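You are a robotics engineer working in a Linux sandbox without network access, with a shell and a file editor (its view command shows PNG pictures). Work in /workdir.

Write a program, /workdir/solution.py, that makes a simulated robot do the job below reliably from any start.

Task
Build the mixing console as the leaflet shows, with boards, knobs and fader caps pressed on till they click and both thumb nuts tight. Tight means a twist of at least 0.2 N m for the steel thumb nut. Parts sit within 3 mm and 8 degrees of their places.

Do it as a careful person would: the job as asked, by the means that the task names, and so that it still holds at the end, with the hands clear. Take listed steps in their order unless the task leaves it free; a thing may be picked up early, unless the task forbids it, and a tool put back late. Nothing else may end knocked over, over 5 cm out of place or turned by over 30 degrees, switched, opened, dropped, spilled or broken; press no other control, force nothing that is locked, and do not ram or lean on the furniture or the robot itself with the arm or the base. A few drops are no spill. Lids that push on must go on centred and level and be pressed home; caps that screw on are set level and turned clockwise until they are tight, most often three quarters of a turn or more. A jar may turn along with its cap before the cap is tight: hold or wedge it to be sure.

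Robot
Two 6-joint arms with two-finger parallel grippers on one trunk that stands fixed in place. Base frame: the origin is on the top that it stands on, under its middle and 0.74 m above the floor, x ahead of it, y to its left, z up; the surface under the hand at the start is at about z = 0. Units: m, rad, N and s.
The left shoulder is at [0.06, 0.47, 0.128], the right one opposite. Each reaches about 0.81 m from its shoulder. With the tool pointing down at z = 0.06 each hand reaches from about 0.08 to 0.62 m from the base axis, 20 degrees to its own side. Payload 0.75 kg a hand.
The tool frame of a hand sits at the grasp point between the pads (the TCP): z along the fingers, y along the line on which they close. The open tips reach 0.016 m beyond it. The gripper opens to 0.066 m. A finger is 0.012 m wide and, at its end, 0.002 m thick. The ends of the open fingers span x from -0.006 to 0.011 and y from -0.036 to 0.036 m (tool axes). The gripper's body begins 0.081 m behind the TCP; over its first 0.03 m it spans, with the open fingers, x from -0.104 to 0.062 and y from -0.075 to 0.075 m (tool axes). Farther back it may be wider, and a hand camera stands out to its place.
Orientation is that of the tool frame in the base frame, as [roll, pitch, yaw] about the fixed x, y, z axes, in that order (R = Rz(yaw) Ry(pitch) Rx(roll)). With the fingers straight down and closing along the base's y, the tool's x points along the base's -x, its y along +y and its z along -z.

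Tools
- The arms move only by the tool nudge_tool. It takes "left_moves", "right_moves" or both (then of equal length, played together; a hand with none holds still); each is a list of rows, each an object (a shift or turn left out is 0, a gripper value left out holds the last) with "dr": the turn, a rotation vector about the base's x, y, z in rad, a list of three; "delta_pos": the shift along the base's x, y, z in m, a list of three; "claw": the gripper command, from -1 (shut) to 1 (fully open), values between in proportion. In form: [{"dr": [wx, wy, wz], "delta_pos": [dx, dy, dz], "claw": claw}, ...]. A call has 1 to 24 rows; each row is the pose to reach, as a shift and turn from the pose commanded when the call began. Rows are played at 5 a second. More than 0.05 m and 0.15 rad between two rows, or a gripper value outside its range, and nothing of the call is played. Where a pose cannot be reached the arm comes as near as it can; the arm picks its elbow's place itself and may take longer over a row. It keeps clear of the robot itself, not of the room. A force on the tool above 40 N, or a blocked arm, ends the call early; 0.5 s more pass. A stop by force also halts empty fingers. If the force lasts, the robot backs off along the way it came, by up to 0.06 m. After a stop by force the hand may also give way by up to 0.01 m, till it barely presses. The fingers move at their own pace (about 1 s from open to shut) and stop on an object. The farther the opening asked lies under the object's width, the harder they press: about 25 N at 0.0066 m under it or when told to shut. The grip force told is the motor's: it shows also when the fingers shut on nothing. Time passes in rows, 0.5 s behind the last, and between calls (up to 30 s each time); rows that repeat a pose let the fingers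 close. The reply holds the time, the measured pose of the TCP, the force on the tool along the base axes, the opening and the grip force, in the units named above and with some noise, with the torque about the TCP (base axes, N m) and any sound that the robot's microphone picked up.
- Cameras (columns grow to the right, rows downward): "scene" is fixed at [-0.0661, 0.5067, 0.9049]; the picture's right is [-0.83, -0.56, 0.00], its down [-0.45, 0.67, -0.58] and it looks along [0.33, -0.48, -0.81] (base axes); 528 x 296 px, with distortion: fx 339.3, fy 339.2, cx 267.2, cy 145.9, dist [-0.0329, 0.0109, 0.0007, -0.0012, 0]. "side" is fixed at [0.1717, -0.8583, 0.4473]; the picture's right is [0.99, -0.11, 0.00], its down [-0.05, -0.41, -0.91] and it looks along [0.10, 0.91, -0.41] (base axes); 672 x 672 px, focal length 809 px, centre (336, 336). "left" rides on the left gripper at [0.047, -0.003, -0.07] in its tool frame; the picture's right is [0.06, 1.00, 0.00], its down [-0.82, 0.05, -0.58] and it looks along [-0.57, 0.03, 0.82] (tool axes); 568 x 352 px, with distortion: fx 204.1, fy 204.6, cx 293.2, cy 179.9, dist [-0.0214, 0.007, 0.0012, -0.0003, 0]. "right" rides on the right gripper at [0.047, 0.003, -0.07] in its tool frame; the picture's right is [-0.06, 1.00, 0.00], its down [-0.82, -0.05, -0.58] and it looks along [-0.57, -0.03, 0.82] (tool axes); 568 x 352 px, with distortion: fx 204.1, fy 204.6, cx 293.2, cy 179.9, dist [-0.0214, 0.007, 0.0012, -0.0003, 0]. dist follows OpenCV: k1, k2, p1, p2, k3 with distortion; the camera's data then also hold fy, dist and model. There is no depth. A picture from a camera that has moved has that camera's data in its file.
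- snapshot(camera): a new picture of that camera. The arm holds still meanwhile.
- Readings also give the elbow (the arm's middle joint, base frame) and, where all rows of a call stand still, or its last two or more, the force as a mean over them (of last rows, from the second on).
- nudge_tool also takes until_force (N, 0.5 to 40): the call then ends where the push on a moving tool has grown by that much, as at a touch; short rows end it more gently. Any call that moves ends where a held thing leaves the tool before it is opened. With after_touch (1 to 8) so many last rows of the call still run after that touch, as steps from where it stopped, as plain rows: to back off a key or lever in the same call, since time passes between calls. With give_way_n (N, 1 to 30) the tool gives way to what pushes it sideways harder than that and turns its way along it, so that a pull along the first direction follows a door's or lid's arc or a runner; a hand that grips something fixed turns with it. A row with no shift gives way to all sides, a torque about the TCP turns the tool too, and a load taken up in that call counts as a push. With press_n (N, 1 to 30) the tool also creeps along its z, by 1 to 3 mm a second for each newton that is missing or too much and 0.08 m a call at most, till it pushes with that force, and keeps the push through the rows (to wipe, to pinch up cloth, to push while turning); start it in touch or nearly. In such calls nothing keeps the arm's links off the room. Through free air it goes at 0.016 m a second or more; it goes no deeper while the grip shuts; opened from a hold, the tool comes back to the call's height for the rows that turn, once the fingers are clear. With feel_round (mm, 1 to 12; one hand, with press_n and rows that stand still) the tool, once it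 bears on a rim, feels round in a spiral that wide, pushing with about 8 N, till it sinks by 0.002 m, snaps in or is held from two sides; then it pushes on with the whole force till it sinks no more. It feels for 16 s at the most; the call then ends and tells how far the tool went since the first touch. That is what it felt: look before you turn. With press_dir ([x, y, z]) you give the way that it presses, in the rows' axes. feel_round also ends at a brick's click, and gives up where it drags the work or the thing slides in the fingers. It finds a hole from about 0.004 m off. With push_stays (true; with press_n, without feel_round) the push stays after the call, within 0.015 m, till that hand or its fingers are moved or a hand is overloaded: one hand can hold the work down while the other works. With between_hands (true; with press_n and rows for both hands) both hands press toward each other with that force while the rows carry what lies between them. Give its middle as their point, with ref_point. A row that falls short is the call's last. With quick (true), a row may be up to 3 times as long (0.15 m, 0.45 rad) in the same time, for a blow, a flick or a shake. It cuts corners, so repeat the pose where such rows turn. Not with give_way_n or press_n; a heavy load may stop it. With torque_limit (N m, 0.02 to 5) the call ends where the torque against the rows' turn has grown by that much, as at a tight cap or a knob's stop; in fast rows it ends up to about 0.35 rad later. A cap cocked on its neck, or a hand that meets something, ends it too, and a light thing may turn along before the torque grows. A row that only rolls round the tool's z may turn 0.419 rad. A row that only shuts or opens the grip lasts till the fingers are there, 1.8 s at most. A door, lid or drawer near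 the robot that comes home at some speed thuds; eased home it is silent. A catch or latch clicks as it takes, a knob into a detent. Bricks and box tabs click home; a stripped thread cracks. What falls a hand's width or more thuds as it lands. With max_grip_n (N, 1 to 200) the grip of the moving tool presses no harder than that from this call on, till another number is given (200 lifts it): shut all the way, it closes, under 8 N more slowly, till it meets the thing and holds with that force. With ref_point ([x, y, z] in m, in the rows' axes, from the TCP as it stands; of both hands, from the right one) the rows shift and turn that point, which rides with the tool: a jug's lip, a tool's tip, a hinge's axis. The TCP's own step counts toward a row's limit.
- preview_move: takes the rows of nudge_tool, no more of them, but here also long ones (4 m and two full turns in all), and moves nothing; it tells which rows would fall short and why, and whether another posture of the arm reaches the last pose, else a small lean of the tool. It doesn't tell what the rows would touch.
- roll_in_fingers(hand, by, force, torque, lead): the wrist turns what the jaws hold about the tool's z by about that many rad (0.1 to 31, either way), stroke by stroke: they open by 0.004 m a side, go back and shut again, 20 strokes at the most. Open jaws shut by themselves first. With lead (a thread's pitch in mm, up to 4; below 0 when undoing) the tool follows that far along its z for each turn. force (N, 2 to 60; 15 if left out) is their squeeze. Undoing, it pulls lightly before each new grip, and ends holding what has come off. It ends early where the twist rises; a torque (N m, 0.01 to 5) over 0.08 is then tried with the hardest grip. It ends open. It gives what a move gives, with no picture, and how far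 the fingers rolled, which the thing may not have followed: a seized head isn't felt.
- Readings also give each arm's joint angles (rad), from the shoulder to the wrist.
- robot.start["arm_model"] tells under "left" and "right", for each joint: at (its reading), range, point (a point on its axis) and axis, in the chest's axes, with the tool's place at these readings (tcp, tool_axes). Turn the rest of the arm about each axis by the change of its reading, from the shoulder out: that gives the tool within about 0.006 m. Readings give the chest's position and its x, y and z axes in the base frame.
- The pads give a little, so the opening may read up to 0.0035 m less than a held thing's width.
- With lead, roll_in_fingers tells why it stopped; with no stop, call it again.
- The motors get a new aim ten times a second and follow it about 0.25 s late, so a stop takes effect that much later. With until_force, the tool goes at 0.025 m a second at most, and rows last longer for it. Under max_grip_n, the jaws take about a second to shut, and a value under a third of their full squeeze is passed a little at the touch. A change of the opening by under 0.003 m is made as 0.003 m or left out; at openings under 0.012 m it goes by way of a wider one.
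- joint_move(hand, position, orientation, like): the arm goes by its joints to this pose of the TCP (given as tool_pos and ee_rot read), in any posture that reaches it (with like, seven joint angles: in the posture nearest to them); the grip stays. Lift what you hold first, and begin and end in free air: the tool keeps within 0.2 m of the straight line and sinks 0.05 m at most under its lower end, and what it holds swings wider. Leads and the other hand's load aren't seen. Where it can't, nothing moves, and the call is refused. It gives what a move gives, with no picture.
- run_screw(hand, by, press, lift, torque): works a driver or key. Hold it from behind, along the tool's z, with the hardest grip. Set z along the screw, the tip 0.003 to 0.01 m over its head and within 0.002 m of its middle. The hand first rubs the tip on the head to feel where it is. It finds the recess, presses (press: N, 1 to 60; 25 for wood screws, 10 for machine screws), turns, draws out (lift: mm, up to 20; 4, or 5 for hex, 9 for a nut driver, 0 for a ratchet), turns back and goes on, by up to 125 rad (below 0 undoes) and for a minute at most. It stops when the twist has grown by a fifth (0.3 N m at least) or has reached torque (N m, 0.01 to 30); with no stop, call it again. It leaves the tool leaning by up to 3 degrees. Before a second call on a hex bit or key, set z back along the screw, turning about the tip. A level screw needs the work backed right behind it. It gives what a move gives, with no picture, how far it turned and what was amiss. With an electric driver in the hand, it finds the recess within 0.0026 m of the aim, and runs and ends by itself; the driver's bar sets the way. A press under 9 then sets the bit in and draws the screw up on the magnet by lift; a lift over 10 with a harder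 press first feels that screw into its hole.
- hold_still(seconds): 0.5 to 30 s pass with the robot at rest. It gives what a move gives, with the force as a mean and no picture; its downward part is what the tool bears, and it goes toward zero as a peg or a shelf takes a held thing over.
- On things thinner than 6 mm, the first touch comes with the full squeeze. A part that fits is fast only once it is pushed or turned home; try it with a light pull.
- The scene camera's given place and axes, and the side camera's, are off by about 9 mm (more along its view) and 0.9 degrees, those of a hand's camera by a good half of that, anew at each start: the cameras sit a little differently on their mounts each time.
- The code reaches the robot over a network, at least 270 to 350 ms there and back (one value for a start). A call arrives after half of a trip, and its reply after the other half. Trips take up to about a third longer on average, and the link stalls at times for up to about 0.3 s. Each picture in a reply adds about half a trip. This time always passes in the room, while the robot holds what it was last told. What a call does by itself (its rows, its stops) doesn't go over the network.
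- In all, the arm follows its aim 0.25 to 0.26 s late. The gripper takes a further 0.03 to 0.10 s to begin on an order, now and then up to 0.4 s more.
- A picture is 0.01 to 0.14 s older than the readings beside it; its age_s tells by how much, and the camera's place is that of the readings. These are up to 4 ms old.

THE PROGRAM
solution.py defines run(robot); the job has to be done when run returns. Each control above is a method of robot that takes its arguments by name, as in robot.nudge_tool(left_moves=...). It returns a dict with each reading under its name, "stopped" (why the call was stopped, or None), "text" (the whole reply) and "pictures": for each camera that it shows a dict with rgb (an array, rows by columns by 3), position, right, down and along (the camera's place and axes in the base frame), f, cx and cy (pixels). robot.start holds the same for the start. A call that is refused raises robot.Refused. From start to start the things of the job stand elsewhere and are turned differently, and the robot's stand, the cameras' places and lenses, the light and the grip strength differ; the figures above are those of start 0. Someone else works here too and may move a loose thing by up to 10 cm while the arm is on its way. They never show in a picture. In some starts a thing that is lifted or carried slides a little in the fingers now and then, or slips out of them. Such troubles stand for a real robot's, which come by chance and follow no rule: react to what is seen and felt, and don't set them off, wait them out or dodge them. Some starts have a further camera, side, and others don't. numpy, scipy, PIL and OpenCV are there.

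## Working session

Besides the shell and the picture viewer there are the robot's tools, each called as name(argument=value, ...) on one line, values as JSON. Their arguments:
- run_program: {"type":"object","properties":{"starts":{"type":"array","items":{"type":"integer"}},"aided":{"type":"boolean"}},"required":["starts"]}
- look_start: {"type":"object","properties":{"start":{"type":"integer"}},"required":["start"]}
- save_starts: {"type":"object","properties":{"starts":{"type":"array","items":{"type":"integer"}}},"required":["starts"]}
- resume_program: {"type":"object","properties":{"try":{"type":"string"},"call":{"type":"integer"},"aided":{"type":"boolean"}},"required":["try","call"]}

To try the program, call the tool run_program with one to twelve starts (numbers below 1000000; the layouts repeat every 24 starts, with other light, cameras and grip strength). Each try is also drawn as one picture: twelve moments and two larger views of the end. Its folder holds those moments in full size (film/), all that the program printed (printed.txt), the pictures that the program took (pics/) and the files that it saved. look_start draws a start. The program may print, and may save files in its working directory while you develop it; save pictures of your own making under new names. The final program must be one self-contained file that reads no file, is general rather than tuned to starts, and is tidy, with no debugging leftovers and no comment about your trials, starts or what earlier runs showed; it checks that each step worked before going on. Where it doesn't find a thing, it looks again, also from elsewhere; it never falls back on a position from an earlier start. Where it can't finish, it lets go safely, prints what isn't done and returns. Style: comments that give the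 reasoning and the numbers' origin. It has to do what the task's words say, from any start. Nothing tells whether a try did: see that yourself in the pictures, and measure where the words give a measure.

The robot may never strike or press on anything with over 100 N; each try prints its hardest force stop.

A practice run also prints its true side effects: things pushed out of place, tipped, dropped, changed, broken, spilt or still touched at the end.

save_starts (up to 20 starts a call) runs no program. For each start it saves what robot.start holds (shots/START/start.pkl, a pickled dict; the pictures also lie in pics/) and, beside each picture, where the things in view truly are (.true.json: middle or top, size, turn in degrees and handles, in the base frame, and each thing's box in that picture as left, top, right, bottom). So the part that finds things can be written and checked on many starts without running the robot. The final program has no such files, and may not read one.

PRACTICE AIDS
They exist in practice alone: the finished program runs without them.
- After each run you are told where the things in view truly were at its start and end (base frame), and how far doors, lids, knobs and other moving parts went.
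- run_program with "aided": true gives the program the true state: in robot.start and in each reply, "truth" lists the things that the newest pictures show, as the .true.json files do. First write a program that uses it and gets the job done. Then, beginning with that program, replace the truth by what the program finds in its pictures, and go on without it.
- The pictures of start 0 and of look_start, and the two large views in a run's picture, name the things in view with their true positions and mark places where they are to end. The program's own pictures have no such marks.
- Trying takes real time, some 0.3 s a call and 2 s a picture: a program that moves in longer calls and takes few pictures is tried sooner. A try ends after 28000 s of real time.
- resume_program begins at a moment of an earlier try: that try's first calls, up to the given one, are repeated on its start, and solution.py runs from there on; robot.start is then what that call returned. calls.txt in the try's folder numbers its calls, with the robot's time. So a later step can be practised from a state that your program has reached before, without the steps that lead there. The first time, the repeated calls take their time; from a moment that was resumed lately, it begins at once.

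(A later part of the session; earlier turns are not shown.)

```bash
cd /workdir && ls -la . src dev && wc -l src/* dev/* && cat src/a_geom.py src/b_shape.py src/c_parts.py
```

```text
.:
total 96
drwxr-xr-x  9 agent agent  4096 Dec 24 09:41 .
drwxr-xr-x 22 root  root   4096 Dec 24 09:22 ..
drwxr-xr-x  2 agent agent  4096 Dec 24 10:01 dev
-rw-r--r--  1 agent agent  1366 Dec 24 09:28 lay.py
drwxr-xr-x  2 agent agent  4096 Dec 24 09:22 pics
drwxr-xr-x 14 agent agent  4096 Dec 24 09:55 runs
drwxr-xr-x 34 agent agent  4096 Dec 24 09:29 shots
-rw-r--r--  1 agent agent 51848 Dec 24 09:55 solution.py
drwxr-xr-x  2 agent agent  4096 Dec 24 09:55 src
drwxr-xr-x  3 agent agent  4096 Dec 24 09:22 start0
-rw-r--r--  1 agent agent   591 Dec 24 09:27 truth_tab.py
drwxr-xr-x  2 agent agent  4096 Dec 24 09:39 v

dev:
total 828
drwxr-xr-x 2 agent agent   4096 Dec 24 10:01 .
drwxr-xr-x 9 agent agent   4096 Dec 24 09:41 ..
-rw-r--r-- 1 agent agent   1804 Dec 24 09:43 ba0.py
-rw-r--r-- 1 agent agent   2810 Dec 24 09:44 ba1.py
-rw-r--r-- 1 agent agent   2199 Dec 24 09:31 base0.py
-rw-r--r-- 1 agent agent    965 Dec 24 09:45 crop.py
-rw-r--r-- 1 agent agent   2699 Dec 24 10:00 dbg.py
-rw-r--r-- 1 agent agent   1111 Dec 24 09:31 e1.py
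-rw-r--r-- 1 agent agent   1783 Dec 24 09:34 e2.py
-rw-r--r-- 1 agent agent   1385 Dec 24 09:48 e3.py
-rw-r--r-- 1 agent agent   6239 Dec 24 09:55 e4.py
-rw-r--r-- 1 agent agent   1338 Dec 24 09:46 err1.py
-rw-r--r-- 1 agent agent  59621 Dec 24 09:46 err2.pkl
-rw-r--r-- 1 agent agent   1881 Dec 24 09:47 err2.py
-rw-r--r-- 1 agent agent  59627 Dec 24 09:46 err20.pkl
-rw-r--r-- 1 agent agent  56363 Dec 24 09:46 err3.pkl
-rw-r--r-- 1 agent agent  42707 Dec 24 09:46 err7.pkl
-rw-r--r-- 1 agent agent   1965 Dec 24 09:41 fing0.py
-rw-r--r-- 1 agent agent   2355 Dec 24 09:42 fing1.py
-rw-r--r-- 1 agent agent   1326 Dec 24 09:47 fric0.py
-rw-r--r-- 1 agent agent   1294 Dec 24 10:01 fric1.py
-rw-r--r-- 1 agent agent   1454 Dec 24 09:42 kin0.py
-rw-r--r-- 1 agent agent    679 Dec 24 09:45 lib.py
-rw-r--r-- 1 agent agent   1193 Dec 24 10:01 mont.py
-rw-r--r-- 1 agent agent 514218 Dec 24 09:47 obs.pkl
-rw-r--r-- 1 agent agent    406 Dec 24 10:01 ov.py
-rw-r--r-- 1 agent agent   4990 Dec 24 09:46 pmodels.py
-rw-r--r-- 1 agent agent   1432 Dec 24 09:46 pp.json
-rw-r--r-- 1 agent agent   2420 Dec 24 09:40 rect0.py

src:
total 68
drwxr-xr-x 2 agent agent  4096 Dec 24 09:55 .
drwxr-xr-x 9 agent agent  4096 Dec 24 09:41 ..
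-rw-r--r-- 1 agent agent  2289 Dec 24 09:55 a_geom.py
-rw-r--r-- 1 agent agent  5623 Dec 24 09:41 b_shape.py
-rw-r--r-- 1 agent agent  4479 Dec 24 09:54 c_parts.py
-rw-r--r-- 1 agent agent 10465 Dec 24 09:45 d_view.py
-rw-r--r-- 1 agent agent  2499 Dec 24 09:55 e_fingers.py
-rw-r--r-- 1 agent agent  1997 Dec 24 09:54 f_arm.py
-rw-r--r-- 1 agent agent  4865 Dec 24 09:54 g_belief.py
-rw-r--r-- 1 agent agent  7392 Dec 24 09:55 h_motion.py
-rw-r--r-- 1 agent agent  3318 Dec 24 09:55 i_sight.py
    89 src/a_geom.py
   107 src/b_shape.py
    82 src/c_parts.py
   207 src/d_view.py
    47 src/e_fingers.py
    38 src/f_arm.py
   123 src/g_belief.py
   154 src/h_motion.py
    76 src/i_sight.py
    29 dev/ba0.py
    44 dev/ba1.py
    42 dev/base0.py
    16 dev/crop.py
    43 dev/dbg.py
    19 dev/e1.py
    33 dev/e2.py
    26 dev/e3.py
    90 dev/e4.py
    21 dev/err1.py
    98 dev/err2.pkl
    28 dev/err2.py
   103 dev/err20.pkl
    80 dev/err3.pkl
    84 dev/err7.pkl
    26 dev/fing0.py
    40 dev/fing1.py
    20 dev/fric0.py
    22 dev/fric1.py
    20 dev/kin0.py
    13 dev/lib.py
    26 dev/mont.py
  1318 dev/obs.pkl
    10 dev/ov.py
    63 dev/pmodels.py
     0 dev/pp.json
    41 dev/rect0.py
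  3278 total
import itertools

import cv2
import numpy as np
from scipy.spatial.transform import Rotation

MM = 1e-3
DEG = np.pi / 180
HANDS = ("left", "right")
UP = np.array([0.0, 0.0, 1.0])


# ---------------------------------------------------------------------------
# Poses. A pose is a 4x4 matrix; a small change of pose is a 6-vector: a
# rotation vector, then a shift.
# ---------------------------------------------------------------------------

def turn(vector):
    return Rotation.from_rotvec(vector).as_matrix()


def turn_of(matrix):
    return Rotation.from_matrix(matrix).as_rotvec()


def pose(place=(0, 0, 0), axes=None, yaw=0.0):
    result = np.eye(4)
    result[:3, :3] = turn(UP * yaw) if axes is None else axes
    result[:3, 3] = place
    return result


def inverse(frame):
    return pose(-frame[:3, :3].T @ frame[:3, 3], frame[:3, :3].T)


def apply(frame, points):
    return np.asarray(points, float) @ frame[:3, :3].T + frame[:3, 3]


def twist(change):
    return pose(change[3:], turn(change[:3]))


def twist_of(frame):
    return np.r_[turn_of(frame[:3, :3]), frame[:3, 3]]


def adjoint(frame):
    """Takes a small change given in the frame's own axes to its parent's."""
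    result = np.zeros((6, 6))
    result[:3, :3] = result[3:, 3:] = frame[:3, :3]
    result[3:, :3] = np.cross(frame[:3, 3], frame[:3, :3].T).T
    return result


def step_between(start, end):
    """The turn and shift, along the room's axes, that take one pose to another."""
    return np.r_[turn_of(end[:3, :3] @ start[:3, :3].T), end[:3, 3] - start[:3, 3]]


def stepped(frame, step):
    return pose(frame[:3, 3] + step[3:], turn(step[:3]) @ frame[:3, :3])


def raised(frame, height):
    return pose(frame[:3, 3] + UP * height, frame[:3, :3])


def yaw_of(frame):
    return np.arctan2(frame[1, 0] - frame[0, 1], frame[0, 0] + frame[1, 1])


def tilt_of(frame):
    return np.arccos(np.clip(frame[2, 2], -1, 1))


def wrap(angle, period=2 * np.pi):
    return (angle + period / 2) % period - period / 2


def norm(vectors):
    return np.linalg.norm(vectors, axis=-1)


def spread(degrees, millimetres):
    """Covariance of a pose from its deviations (one number, or one for each axis)."""
    return np.diag(np.r_[np.ones(3) * degrees * DEG, np.ones(3) * millimetres * MM] ** 2)


# ---------------------------------------------------------------------------
# Shapes: upright boxes and cylinders with a colour for top and sides.
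# ---------------------------------------------------------------------------

def box(x, y, width, depth, foot, top, colour, side=None, traced=True, is_round=False):
    """A solid in mm. One that isn't traced only hides what lies behind it."""
    if side is None:
        side = 0.5 * np.array(colour)  # the light comes from above
    return ((x, y, (foot + top) / 2), (width / 2, depth / 2, (top - foot) / 2),
            is_round, colour, side, traced)


def cylinder(x, y, diameter, foot, top, colour, side=None, traced=True):
    return box(x, y, diameter, diameter, foot, top, colour, side, traced, True)


def patch(x, y, width, depth, level, colour, traced=True):
    """A print or a hole: a solid too thin to have sides."""
    return box(x, y, width, depth, level, level + 0.02, colour, colour, traced)


def disc(x, y, diameter, level, colour, traced=True):
    return cylinder(x, y, diameter, level, level + 0.02, colour, colour, traced)


class Shape:
    def __init__(self, solids):
        middle, half, self.round, self.top, self.side, self.traced = (
            np.array(column) for column in zip(*solids))
        self.middle, self.half = middle * MM, half * MM
        self.low = (self.middle - self.half).min(axis=0)
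        self.high = (self.middle + self.half).max(axis=0)
        self.centre = (self.low + self.high) / 2
        self.radius = norm(self.high - self.centre)
        self.corners = np.array(list(itertools.product(*zip(self.low, self.high))))
        self.fixed_edges = self._join(
            edge for index in np.flatnonzero(self.traced) for edge in self._rims(index))

    @staticmethod
    def _join(edges):
        return [np.concatenate(column) for column in zip(*edges)]

    @staticmethod
    def _line(index, middle, along, half):
        """Points 1 mm apart, their directions, their solid, their number on the edge."""
        count = max(1, int(2 * half / MM) - 1)
        steps = np.arange(count) - (count - 1) / 2
        return (middle + np.outer(steps * MM, along), np.tile(along, (count, 1)),
                np.full(count, index), np.arange(count))

    def _rims(self, index):
        middle, half, axes = self.middle[index], self.half[index], np.eye(3)
        levels = (1, -1) if half[2] > 0.1 * MM else (1,)
        for level in levels:
            centre = middle + UP * level * half[2]
            if self.round[index]:
                count = int(2 * np.pi * half[0] / MM)
                angle = np.arange(count) * 2 * np.pi / count
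                out = np.c_[np.cos(angle), np.sin(angle), np.zeros(count)]
                yield centre + out * half[0], np.cross(UP, out), np.full(count, index), np.arange(count)
                continue
            for axis, sign in itertools.product((0, 1), (1, -1)):
                yield self._line(index, centre + sign * half * axes[1 - axis], axes[axis], half[axis])
        if not self.round[index] and half[2] > 2 * MM:
            for signs in itertools.product((1, -1), (1, -1), (0,)):
                yield self._line(index, middle + half * signs, UP, half[2])

    def edges(self, eye):
        """All edges, with the cylinders' outlines as they lie when seen from the eye."""
        edges = [self.fixed_edges]
        for index in np.flatnonzero(self.traced & self.round & (self.half[:, 2] > 2 * MM)):
            away, radius = (eye - self.middle[index])[:2], self.half[index, 0]
            if norm(away) > radius:
                for sign in (1, -1):
                    angle = np.arctan2(away[1], away[0]) + sign * np.arccos(radius / norm(away))
                    middle = self.middle[index] + radius * np.array([np.cos(angle), np.sin(angle), 0])
                    edges.append(self._line(index, middle, UP, self.half[index, 2]))
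        return self._join(edges)

    def cast(self, eye, rays):
        """For each ray the multiple of it at which it meets the shape, and the colour there."""
        depth, colour = np.full(len(rays), np.inf), np.zeros((len(rays), 3))
        rays = np.where(np.abs(rays) < 1e-9, 1e-9, rays)
        offset = self.middle - eye
        # Only a ray that meets a solid's bounding sphere gets the exact test.
        along = (rays / norm(rays)[:, None]) @ offset.T
        ray, solid = np.nonzero(along ** 2 > norm(offset) ** 2 - norm(self.half) ** 2)
        if not len(ray):
            return depth, colour
        way, offset, half = rays[ray], offset[solid], self.half[solid]
        enter, leave = offset / way - half / np.abs(way), offset / way + half / np.abs(way)
        wall_in, wall_out = enter[:, :2].max(axis=1), leave[:, :2].min(axis=1)
        flat = (way[:, :2] ** 2).sum(axis=1)
        nearest = (way[:, :2] * offset[:, :2]).sum(axis=1) / flat
        chord = nearest ** 2 - ((offset[:, :2] ** 2).sum(axis=1) - half[:, 0] ** 2) / flat
        chord = np.sign(chord) * np.sqrt(np.abs(chord))
        wall_in = np.where(self.round[solid], nearest - chord, wall_in)
        wall_out = np.where(self.round[solid], nearest + chord, wall_out)
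        first = np.maximum(wall_in, enter[:, 2])
        hits = np.flatnonzero((first <= np.minimum(wall_out, leave[:, 2])) & (first > 0))
        hits = hits[np.argsort(-first[hits])]  # the nearest hit is written last
        on_top = (enter[hits, 2] >= wall_in[hits]) & (way[hits, 2] < 0)
        depth[ray[hits]] = first[hits]
        colour[ray[hits]] = np.where(on_top[:, None], self.top[solid[hits]], self.side[solid[hits]])
        return depth, colour



# ---------------------------------------------------------------------------
# The kit, measured from close pictures (mm). Each part has its origin under
# its middle, x to the right and y towards the back of the finished console.
# ---------------------------------------------------------------------------

COLOURS = {"red": (195, 55, 50), "yellow": (225, 185, 45), "green": (45, 135, 65), "blue": (50, 90, 185)}
LANES = dict(zip(COLOURS, (-60, -20, 20, 60)))  # the leaflet's order, from the left
STUDS = ((100, -58), (-100, 58))
HANDLES = ((103, 28), (-103, -28))
BLACK, WHITE, STEEL, SLATE = (35, 35, 35), (235, 235, 230), (190, 190, 190), (75, 75, 82)
FLOOR, BOARD_LEVEL, PLATE_LEVEL = 3, 9, 25  # the heights in the case at which parts rest
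PIN_TOP, LEVER_TOP, SHAFT_TOP, STUD_TOP = 18, 30, 32, 48
BOARD_Y, METER_Y = -18, 58  # in the case
LEVER_Y, SHAFT_Y = -22, 32  # on a board


def case_shape():
    solids = [box(0, 0, 244, 163, 0, FLOOR, SLATE, traced=False)]
    for name, x in LANES.items():
        solids += [patch(x, BOARD_Y, 26.3, 72.3, 3.3, COLOURS[name]), box(x, -1, 19.7, 5.9, 3.3, 8.5, (55, 55, 55))]
        for y in (BOARD_Y - 48, BOARD_Y + 48):
            solids += [cylinder(x + side, y, 8, FLOOR, BOARD_LEVEL, (200, 160, 65), (60, 45, 20)) for side in (11, -11)]
            solids.append(cylinder(x - 11, y, 4, BOARD_LEVEL, PIN_TOP, (90, 80, 70), (70, 55, 40), False))
    frame = dict(foot=FLOOR, top=8.7, colour=(55, 55, 55), side=(20, 20, 20))
    for side, stud in zip((1, -1), STUDS):
        solids += [box(side * 126.9, 0, 11.4, 167.2, 0, 27.2, (120, 85, 70), (50, 35, 25)),
                   box(0, side * 81, 242, 2.9, 0, PLATE_LEVEL, SLATE),
                   cylinder(*stud, 6, PLATE_LEVEL, STUD_TOP - 1, STEEL, (150, 145, 135), False),
                   cylinder(*stud, 13, FLOOR, PLATE_LEVEL, (170, 165, 155), (55, 55, 52)),
                   box(side * 26.1, METER_Y, 2.9, 37, **frame)]
        solids += [box(side * 15, METER_Y + y, 21, 2.9, **frame) for y in (17, -17)]
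    solids.append(cylinder(-99, -50, 33, FLOOR, 19, (175, 100, 50), (70, 35, 15), False))
    solids += [cylinder(99, y, 13.6, FLOOR, 21.6, (55, 60, 115), (20, 20, 50)) for y in (35, 56)]
    return Shape(solids)


def plate_shape():
    hole = (75, 90, 82)
    solids = [box(0, 0, 240.2, 165.2, 0, 2, (215, 210, 190)), patch(0, METER_Y, 41.9, 23.9, 2, hole)]
    for name, x in LANES.items():
        solids += [patch(x, -31, 5, 53.8, 2, hole), disc(x, BOARD_Y + SHAFT_Y, 8.8, 2, hole),
                   patch(x, -71, 23.9, 7.9, 2, COLOURS[name])]
    for stud, (x, y) in zip(STUDS, HANDLES):
        # The polished handles mirror what is round them, so their edges aren't used.
        solids += [disc(*stud, 7, 2, hole), box(x, y, 10.5, 64, 16.5, 27, STEEL, (140, 138, 128), False)]
        solids += [box(x, y + end, 8, 8, 2, 16.5, STEEL, (140, 138, 128), False) for end in (27, -27)]
    return Shape(solids)


def board_shape(colour):
    return Shape([box(0, 0, 34, 108, 0, 1.6, colour),
                  disc(-11, 48, 4.8, 1.6, (95, 115, 100)), disc(-11, -48, 4.8, 1.6, (95, 115, 100)),
                  box(0, -13, 12, 58, 1.6, 12.6, (215, 215, 215), 0.6 * np.array(colour) + 20),
                  patch(0, -13, 2, 50, 12.6, BLACK),
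                  box(0, LEVER_Y, 1.7, 8, 12.6, LEVER_TOP - 0.7, STEEL, (110, 108, 90)),
                  box(0, SHAFT_Y, 13.7, 13.7, 1.6, 12.4, (45, 80, 65)),
                  cylinder(0, SHAFT_Y, 6, 12.4, SHAFT_TOP, STEEL, (150, 150, 145), False),
                  box(4, 46, 9.8, 5.8, 1.6, 3.6, (50, 50, 50))])


def meter_shape():
    return Shape([box(0, 0, 48, 29.8, 0, 21.1, (50, 48, 48)), patch(0, 2.3, 42.9, 20.2, 21.1, (240, 230, 185)),
                  patch(11, 5, 8, 3, 21.12, COLOURS["red"], False)])


def cap_shape(colour):
    return Shape([box(0, 0, 13.8, 21.9, 0, 12.5, colour, 0.62 * np.array(colour) - 12),
                  patch(0, 0, 12.3, 1.8, 12.5, WHITE)])


def knob_shape():
    return Shape([cylinder(0, 0, 18, 0, 14.8, BLACK, (28, 28, 28)), cylinder(0, 0, 16.4, 14.8, 17, BLACK, BLACK),
                  disc(0, 0, 12.8, 17, (175, 175, 175))])


def nut_shape():
    # The knurled rim mirrors the mat; only the top has clean edges.
    return Shape([cylinder(0, 0, 24.2, 4, 14, STEEL, (100, 110, 100), False),
                  cylinder(0, 0, 16, 0, 4, STEEL, (50, 60, 50), False),
                  disc(0, 0, 24.2, 14, (185, 182, 180)), disc(0, 0, 6.2, 14.02, BLACK)])
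```

```bash
cd /workdir && cat src/d_view.py src/e_fingers.py src/f_arm.py src/g_belief.py
```

```text
# ---------------------------------------------------------------------------
# Fitting a shape's edges to a picture.
# ---------------------------------------------------------------------------

# Brightness and two colour differences. Colour counts more, since shadows
# change little but the brightness.
OPPONENT = np.array([[0.33, 0.34, 0.33], [0.8, -0.8, 0.0], [0.45, 0.45, -0.9]], np.float32)


class View:
    """One picture with its lens. Points are given in the camera's frame."""

    def __init__(self, picture):
        self.rgb = np.asarray(picture["rgb"], np.uint8)
        self.size = np.array(self.rgb.shape[1::-1])
        self.focal = np.array([picture["f"], picture.get("fy", picture["f"])])
        self.centre = np.array([picture["cx"], picture["cy"]]) - 0.5  # counted from a pixel's middle
        self.dist = np.array(picture.get("dist", np.zeros(5)), float)
        self.smooth = cv2.GaussianBlur(self.rgb.astype(np.float32), (0, 0), 0.7)
        self.open = np.ones(self.rgb.shape[:2], np.uint8)  # 0 where the fingers are

    def project(self, points):
        depth = np.maximum(points[..., 2], 1e-3)
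        x, y = np.clip(points[..., 0] / depth, -3, 3), np.clip(points[..., 1] / depth, -3, 3)
        k1, k2, p1, p2, k3 = self.dist
        r2 = x * x + y * y
        gain = 1 + r2 * (k1 + r2 * (k2 + r2 * k3))
        bent = np.stack([x * gain + 2 * p1 * x * y + p2 * (r2 + 2 * x * x),
                         y * gain + 2 * p2 * x * y + p1 * (r2 + 2 * y * y)], axis=-1)
        return bent * self.focal + self.centre

    def rays(self, pixels):
        flat = (np.asarray(pixels, float).reshape(-1, 1, 2) - self.centre) / self.focal
        flat = cv2.undistortPoints(flat, np.eye(3), self.dist).reshape(-1, 2)
        return np.c_[flat, np.ones(len(flat))]

    def shows(self, pixels):
        inside = ((pixels > 2) & (pixels < self.size - 3)).all(axis=-1)
        index = np.clip(np.rint(pixels), 0, self.size - 1).astype(int)
        return inside & (self.open[index[..., 1], index[..., 0]] > 0)

    def colours(self, pixels):
        """Colours at a two-dimensional array of pixel positions."""
        return cv2.remap(self.smooth, pixels.astype(np.float32), None, cv2.INTER_LINEAR,
                         borderMode=cv2.BORDER_REPLICATE)


def cast_all(bodies, rays, background):
    """Casts rays from the camera at (shape, pose in the camera's frame) pairs."""
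    depth, colour = np.full(len(rays), np.inf), np.tile(np.asarray(background, float), (len(rays), 1))
    for shape, frame in bodies:
        near, tint = shape.cast(inverse(frame)[:3, 3], rays @ frame[:3, :3])
        closer = near < depth
        depth[closer], colour[closer] = near[closer], tint[closer]
    return depth, colour


class Trace:
    """Edge points of a body that a view should show, and the colours on their two sides."""

    def __init__(self, points, along, before, after):
        self.points, self.along, self.before, self.after = points, along, before, after

    def __len__(self):
        return len(self.points)

    def locate(self, view, frame):
        """The points' pixels, and unit vectors across the edges."""
        pixels = view.project(apply(frame, self.points))
        step = view.project(apply(frame, self.points + 0.1 * MM * self.along)) - pixels
        return pixels, np.c_[-step[:, 1], step[:, 0]] / np.maximum(norm(step), 1e-9)[:, None]

    def slopes(self, view, frame, pixels, across):
        """How far each edge moves across itself (pixels) with a change of the body's pose."""
        moved = view.project(apply(frame, self.points[None] + 1e-5 * np.eye(3)[:, None]))
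        shift = ((moved - pixels) * across).sum(axis=2).T / 1e-5
        return np.c_[np.cross(self.points, shift), shift]


def trace(view, shape, frame, others, background, gap=3.0):
    """Picks the visible edges with some contrast, a point about every gap pixels."""
    points, along, solid, number = shape.edges(inverse(frame)[:3, 3])
    seen = apply(frame, points)
    pixels = view.project(seen)
    step = view.project(apply(frame, points + MM * along)) - pixels
    stride = np.maximum(1, np.rint(gap / np.maximum(norm(step), 0.01))).astype(int)
    keep = np.flatnonzero((number % stride == stride // 2) & (seen[:, 2] > 0.02) & view.shows(pixels))
    bodies = [(shape, frame)] + list(others)
    if len(keep):
        depth, _ = cast_all(bodies, seen[keep], background)
        keep = keep[(1 - depth) * norm(seen[keep]) < 0.4 * MM]
    if not len(keep):
        return Trace(*np.zeros((4, 0, 3)))
    across = np.c_[-step[keep, 1], step[keep, 0]] / np.maximum(norm(step[keep]), 1e-9)[:, None]
    # A face narrower than the blur has no edge of its own, so each side has to
    # keep its colour for two pixels.
    beside = pixels[keep] + np.array([-2.0, -0.6, 0.6, 2.0])[:, None, None] * across
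    colour = cast_all(bodies, view.rays(beside), background)[1].reshape(4, -1, 3)
    change = norm(np.diff(colour, axis=0) @ OPPONENT.T)
    clear = (change[1] > 25) & (np.maximum(change[0], change[2]) < 0.6 * change[1])
    result = Trace(points[keep][clear], along[keep][clear], colour[1][clear], colour[2][clear])
    result.solid = solid[keep][clear]  #DEV
    return result


def edge_candidates(view, edges, pixels, across, reach):
    """Searches across each edge for steps of the expected colours.

    Returns up to three offsets (pixels) for each point, and their worth from 0 to 1.
    """
    offsets = np.arange(-reach - 2, reach + 2.25, 0.5)
    line = pixels[:, None] + offsets[None, :, None] * across[:, None]
    profile = view.colours(line) @ OPPONENT.T
    expected = (edges.after - edges.before) @ OPPONENT.T
    size = norm(expected)
    slope = profile[:, 4:] - profile[:, :-4]
    match = (slope * (expected / size[:, None])[:, None]).sum(axis=2)
    low, mid, high = match[:, :-2], match[:, 1:-1], match[:, 2:]
    # In a shadow both sides are darker, and so the step is smaller.
    light = (profile[:, 3:-3, 0] + 10) / ((edges.after + edges.before).mean(axis=1)[:, None] / 2 + 10)
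    strength = np.clip(mid / (0.4 * size[:, None] * np.clip(light, 0.5, 1.2)), 0, 1)
    likeness = np.clip(mid / (norm(slope[:, 1:-1]) + 1e-6), 0, 1)
    worth = (strength * likeness) ** 2 * ((mid > low) & (mid >= high) & (mid > 4))
    worth = worth * view.shows(line[:, 3:-3])
    best = np.argsort(-worth, axis=1)[:, :3]
    low, mid, high, worth = (np.take_along_axis(a, best, axis=1) for a in (low, mid, high, worth))
    fraction = np.clip(0.5 * (high - low) / np.maximum(2 * mid - low - high, 1e-6), -0.5, 0.5)
    return offsets[3:-3][best] + 0.5 * fraction, worth


EDGE_NOISE = 1.0  # pixels; more than one point's scatter, as neighbours err together


class Fit:
    """A body's pose in the camera's frame, and how well the picture bears it out."""

    def __init__(self, frame, information=None, pull=None, share=0.0, count=0):
        self.frame = frame
        self.information, self.pull = information, pull  # the edges' normal equations there
        self.share, self.count = share, count  # share of the count of edge points that match


def fit_edges(view, make_trace, start, prior, covariance, reaches=(6, 3)):
    """Moves a body from start till its edges lie on the picture's.

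    Each point may belong to any step near it or to none; the tolerance shrinks
    as the pose settles. The prior holds what the picture can't tell.
    """
    frame, stiffness = start, np.linalg.inv(covariance)
    for reach in reaches:
        edges = make_trace(frame)
        if len(edges) < 6:
            return Fit(frame)
        pixels, across = edges.locate(view, frame)
        slopes = edges.slopes(view, frame, pixels, across)
        offsets, worth = edge_candidates(view, edges, pixels, across, reach)
        back = stiffness @ twist_of(inverse(frame) @ prior)
        change = np.zeros(6)
        for tolerance in np.geomspace(0.6 * reach, max(0.45, 0.12 * reach), 7):
            miss = offsets - (slopes @ change)[:, None]
            belief = worth * np.exp(-0.5 * (miss / tolerance) ** 2)
            belief /= belief.sum(axis=1, keepdims=True) + 0.15
            noise = max(EDGE_NOISE, tolerance) ** 2
            information = (slopes.T * belief.sum(axis=1)) @ slopes / noise
            pull = slopes.T @ (belief * offsets).sum(axis=1) / noise
            change = np.linalg.solve(information + stiffness, pull + back)
        frame = frame @ twist(change)
    matched = ((np.abs(miss) < 1.0) & (worth > 0.12)).any(axis=1)
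    result = Fit(frame, information, pull - information @ change, matched.mean(), len(edges))
    result.dev = dict(edges=edges, w=belief.sum(1), miss=(belief * (offsets - (slopes @ change)[:, None])).sum(1) / (belief.sum(1) + 1e-9), slopes=slopes, matched=matched)  #DEV
    return result


def best_guess(view, edges, frame, changes, width):
    """Of many changes of a pose, the one with the right colours width pixels beside its edges."""
    pick = np.unique(np.linspace(0, len(edges) - 1, 70).astype(int))
    turns = frame[:3, :3] @ turn(changes[:, :3])
    seen = edges.points[pick] @ turns.transpose(0, 2, 1) + apply(frame, changes[:, 3:])[:, None]
    pixels = view.project(seen.astype(np.float32))
    across = edges.locate(view, frame)[1][pick] * width
    step = (view.colours(pixels + across) - view.colours(pixels - across)) @ OPPONENT.T
    expected = (edges.after - edges.before)[pick] @ OPPONENT.T
    match = np.maximum((step * expected).sum(axis=2) / norm(expected), 0)
    score = np.minimum(match / (0.35 * norm(expected)), 1) * (match / (norm(step) + 1e-6)) ** 2
    return frame @ twist(changes[np.argmax((score * view.shows(pixels)).sum(axis=1))])


GUESSES = np.vstack([np.zeros(6), np.random.default_rng(0).normal(size=(899, 6))])


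def search(view, make_trace, frame, covariance):
    """Tries poses all over what the covariance allows, then closer round the best one."""
    scales, axes = np.linalg.eigh(covariance)
    root = axes * np.sqrt(np.maximum(scales, 0))
    for _ in range(4):
        edges = make_trace(frame)
        if len(edges) < 6:
            break
        doubt = np.percentile(norm(edges.slopes(view, frame, *edges.locate(view, frame)) @ root), 75)
        if doubt < 1.8:
            break
        guesses = GUESSES[:int(np.clip(15 * doubt ** 2, 100, len(GUESSES)))]
        frame = best_guess(view, edges, frame, 1.3 * guesses @ root.T, np.clip(0.45 * doubt, 1.5, 7))
        root = root * 0.4
    return frame


# ---------------------------------------------------------------------------
# The fingers as their own camera sees them. They tell how the camera sits on
# its mount, and they hide part of each picture.
# ---------------------------------------------------------------------------

# Straight outline edges of the finger on the tool's +y side (mm, tool axes, y
# from its pad), triangulated from pictures at several openings: along the
# back, across the tip, and along the far side of the pad.
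FINGER_EDGES = np.array([[[18.96, 25.15, -35.97], [8.27, 1.75, 17.23]],
                         [[5.32, -0.08, 17.32], [-3.97, -0.07, 15.68]],
                         [[-2.07, 0.08, 14.89], [-28.24, 7.5, -56.78]]])
# The stretch of each edge that is clear of corners and of the finger's root.
FINGER_STRETCHES = (np.linspace(0.35, 0.95, 24), np.linspace(0.2, 0.8, 8), np.linspace(0.05, 0.9, 30))
# The rounded root of the finger, which stands out towards the camera.
FINGER_ROOT = np.array([[22.8, 5.6, -44.7], [23.2, 25.6, -43.4], [24.3, 26.4, -49.3],
                        [21.2, 25.9, -56.4], [15.3, 27.0, -57.4], [14.6, 28.0, -65.8], [11.1, 7.0, -65.9]])


def on_finger(points, side, opening):
    return (points * MM + [0, opening / 2, 0]) * [1, side, 1]


def finger_trace(view, tool, opening):
    """The fingers' edges in the tool's frame; tool is that frame in the camera's."""
    points, along = [], []
    for side in (1, -1):
        for (start, end), stretch in zip(on_finger(FINGER_EDGES, side, opening), FINGER_STRETCHES):
            points.append(start + np.outer(stretch, end - start))
            along.append(np.tile(side * (end - start) / norm(end - start), (len(stretch), 1)))
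    points, along = np.concatenate(points), np.concatenate(along)
    keep = view.shows(view.project(apply(tool, points)))
    dark, behind = np.full((keep.sum(), 3), 35.0), np.full((keep.sum(), 3), 125.0)
    result = Trace(points[keep], along[keep], dark, behind)
    result.keep = keep  #DEV
    return result


def hide_fingers(view, tool, opening):
    for side in (1, -1):
        edges = view.project(apply(tool, on_finger(FINGER_EDGES.reshape(-1, 3), side, opening)))
        root = view.project(apply(tool, on_finger(FINGER_ROOT, side, opening)))
        for corners in (np.vstack([edges, root[-2:]]), root):
            hull = cv2.convexHull(np.rint(corners).astype(np.int32))
            cv2.fillConvexPoly(view.open, hull, 0)
            cv2.polylines(view.open, [hull], True, 0, 5)



# ---------------------------------------------------------------------------
# The arm's geometry, from its arm_model with all joints at zero: it then
# points straight up. Joints: waist, shoulder, elbow, forearm, wrist, roll.
# ---------------------------------------------------------------------------

UPPER_ARM = np.array([0.0595, 0.0, 0.3])
FOREARM, WRIST_TO_TOOL = 0.3, 0.2
JOINT_AXES = np.eye(3)[[2, 1, 1, 2, 1, 2]]
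JOINT_LINKS = np.array([[0, 0, 0], UPPER_ARM, [0, 0, 0], UP * FOREARM, [0, 0, 0], UP * WRIST_TO_TOOL])
JOINT_LOW = np.array([-3.054, -1.815, 0.035, -3.054, -1.833, -3.054])
JOINT_HIGH = np.array([3.054, 1.222, 3.107, 3.054, 2.199, 3.054])


def forward(angles):
    """The tool's pose from the shoulder, and how each joint moves it (a column each, in the tool's axes)."""
    frame, screws = np.eye(4), []
    for axis, link, turned in zip(JOINT_AXES, JOINT_LINKS, turn(JOINT_AXES * np.c_[angles])):
        way = frame[:3, :3] @ axis
        screws.append(np.r_[way, np.cross(frame[:3, 3], way)])
        frame = frame @ pose(turned @ link, turned)
    return frame, adjoint(inverse(frame)) @ np.array(screws).T


def backward(tool):
    """Joint angles for a tool pose (elbow up, wrist bent down), or None if it is too far."""
    wrist = apply(tool, -UP * WRIST_TO_TOOL)
    span, upper = norm(wrist), norm(UPPER_ARM)
    if not 0.12 < span < upper + FOREARM:
        return None
    slope = np.arctan2(norm(wrist[:2]), wrist[2])
    first = slope - np.arccos((span ** 2 + upper ** 2 - FOREARM ** 2) / (2 * span * upper))
    second = slope + np.arccos((span ** 2 + FOREARM ** 2 - upper ** 2) / (2 * span * FOREARM))
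    waist, lift = np.arctan2(wrist[1], wrist[0]), first - np.arctan2(UPPER_ARM[0], UPPER_ARM[2])
    rest = (turn(UP * waist) @ turn([0, second, 0])).T @ tool[:3, :3]
    return np.array([waist, lift, second - lift, np.arctan2(rest[1, 2], rest[0, 2]),
                     np.arccos(np.clip(rest[2, 2], -1, 1)), np.arctan2(rest[2, 1], -rest[2, 0])])


# ---------------------------------------------------------------------------
# What is known of all poses: one Kalman filter over a tree of frames. The
# arms' own errors are in it too, so each picture of a part corrects both.
# ---------------------------------------------------------------------------

class Belief:
    def __init__(self):
        self.nodes, self.covariance = [], np.zeros((0, 0))

    def add(self, node):
        self.nodes.append(node)
        self.covariance = np.pad(self.covariance, (0, 6))
        return slice(len(self.covariance) - 6, len(self.covariance))

    def relate(self, node, viewer):
        """A node's pose in another's frame (None: the room's), and its slopes by all unknowns."""
        frame, slopes = node.locate()
        if viewer is not None:
            origin, own = viewer.locate()
            frame = inverse(origin) @ frame
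            slopes = slopes - adjoint(inverse(frame)) @ own
        return frame, slopes

    def expect(self, node, viewer):
        frame, slopes = self.relate(node, viewer)
        return frame, slopes @ self.covariance @ slopes.T

    def learn(self, node, viewer, fit):
        """Takes in a fitted pose. The second round mends what the first got wrong by being linear."""
        total = np.zeros(len(self.covariance))
        for _ in range(2):
            frame, slopes = self.relate(node, viewer)
            cross = self.covariance @ slopes.T
            doubt = slopes @ cross + spread(0.08, 0.12)  # about how exact the shapes are
            gain = cross @ np.linalg.inv(np.eye(6) + fit.information @ doubt)
            miss = twist_of(inverse(fit.frame) @ frame) - slopes @ total
            change = gain @ (fit.pull - fit.information @ miss) - total
            for other in self.nodes:
                other.correct(change[other.slot])
            total += change
        self.covariance -= gain @ fit.information @ cross.T
        self.covariance = (self.covariance + self.covariance.T) / 2


class Node:
    """A frame with an uncertain pose in its parent's frame (None: the room's)."""

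    def __init__(self, belief, frame, covariance, parent=None):
        self.belief, self.slot = belief, belief.add(self)
        self.reset(frame, covariance, parent)

    def reset(self, frame, covariance, parent=None):
        self.frame, self.parent = frame, parent
        self.belief.covariance[self.slot] = self.belief.covariance[:, self.slot] = 0
        self.loosen(covariance)

    def loosen(self, covariance):
        self.belief.covariance[self.slot, self.slot] += covariance

    def hang_on(self, parent):
        """Changes the parent, but neither the pose in the room nor what is known of it."""
        self.frame, slopes = self.belief.relate(self, parent)
        self.parent, covariance = parent, self.belief.covariance
        covariance[self.slot] = slopes @ covariance
        covariance[:, self.slot] = covariance @ slopes.T

    def correct(self, change):
        self.frame = self.frame @ twist(change)

    def own_slopes(self):
        return np.eye(6)

    def locate(self):
        if self.parent is None:
            origin, slopes = np.eye(4), np.zeros((6, len(self.belief.covariance)))
        else:
            origin, slopes = self.parent.locate()
            slopes = adjoint(inverse(self.frame)) @ slopes
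        slopes[:, self.slot] += self.own_slopes()
        return origin @ self.frame, slopes

    @property
    def pose(self):
        return self.frame if self.parent is None else self.parent.pose @ self.frame


class Joints(Node):
    """From shoulder to tool. Its unknowns are the errors of the six joint readings."""

    def __init__(self, belief, parent):
        # The tool is 2 to 6 degrees off its reading, and most of that is in the wrist.
        super().__init__(belief, np.eye(4), np.diag(np.array([1.1, 0.8, 0.8, 2.5, 1.8, 3.2]) * DEG) ** 2, parent)
        self.errors = np.array([0, 0.5, 0, 0, 0, 0]) * DEG  # the shoulder gives under the arm's weight
        self.turn_to(np.zeros(6))

    def turn_to(self, readings):
        self.readings = readings
        self.frame, self.screws = forward(readings + self.errors)

    def correct(self, change):
        self.errors = self.errors + change
        self.turn_to(self.readings)

    def own_slopes(self):
        return self.screws


class Flex(Node):
    """What the joint errors leave unexplained. It holds only near where it was seen."""

    SIZE = spread([0.25, 0.25, 0.25], 0.55)

    def __init__(self, belief, parent):
        super().__init__(belief, np.eye(4), self.SIZE, parent)

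    def fade(self, way):
        kept = np.exp(-(way + MM) / 0.1)
        self.frame = twist(kept * twist_of(self.frame))
        self.belief.covariance[self.slot] *= kept
        self.belief.covariance[:, self.slot] *= kept
        self.loosen((1 - kept ** 2) * self.SIZE)
```

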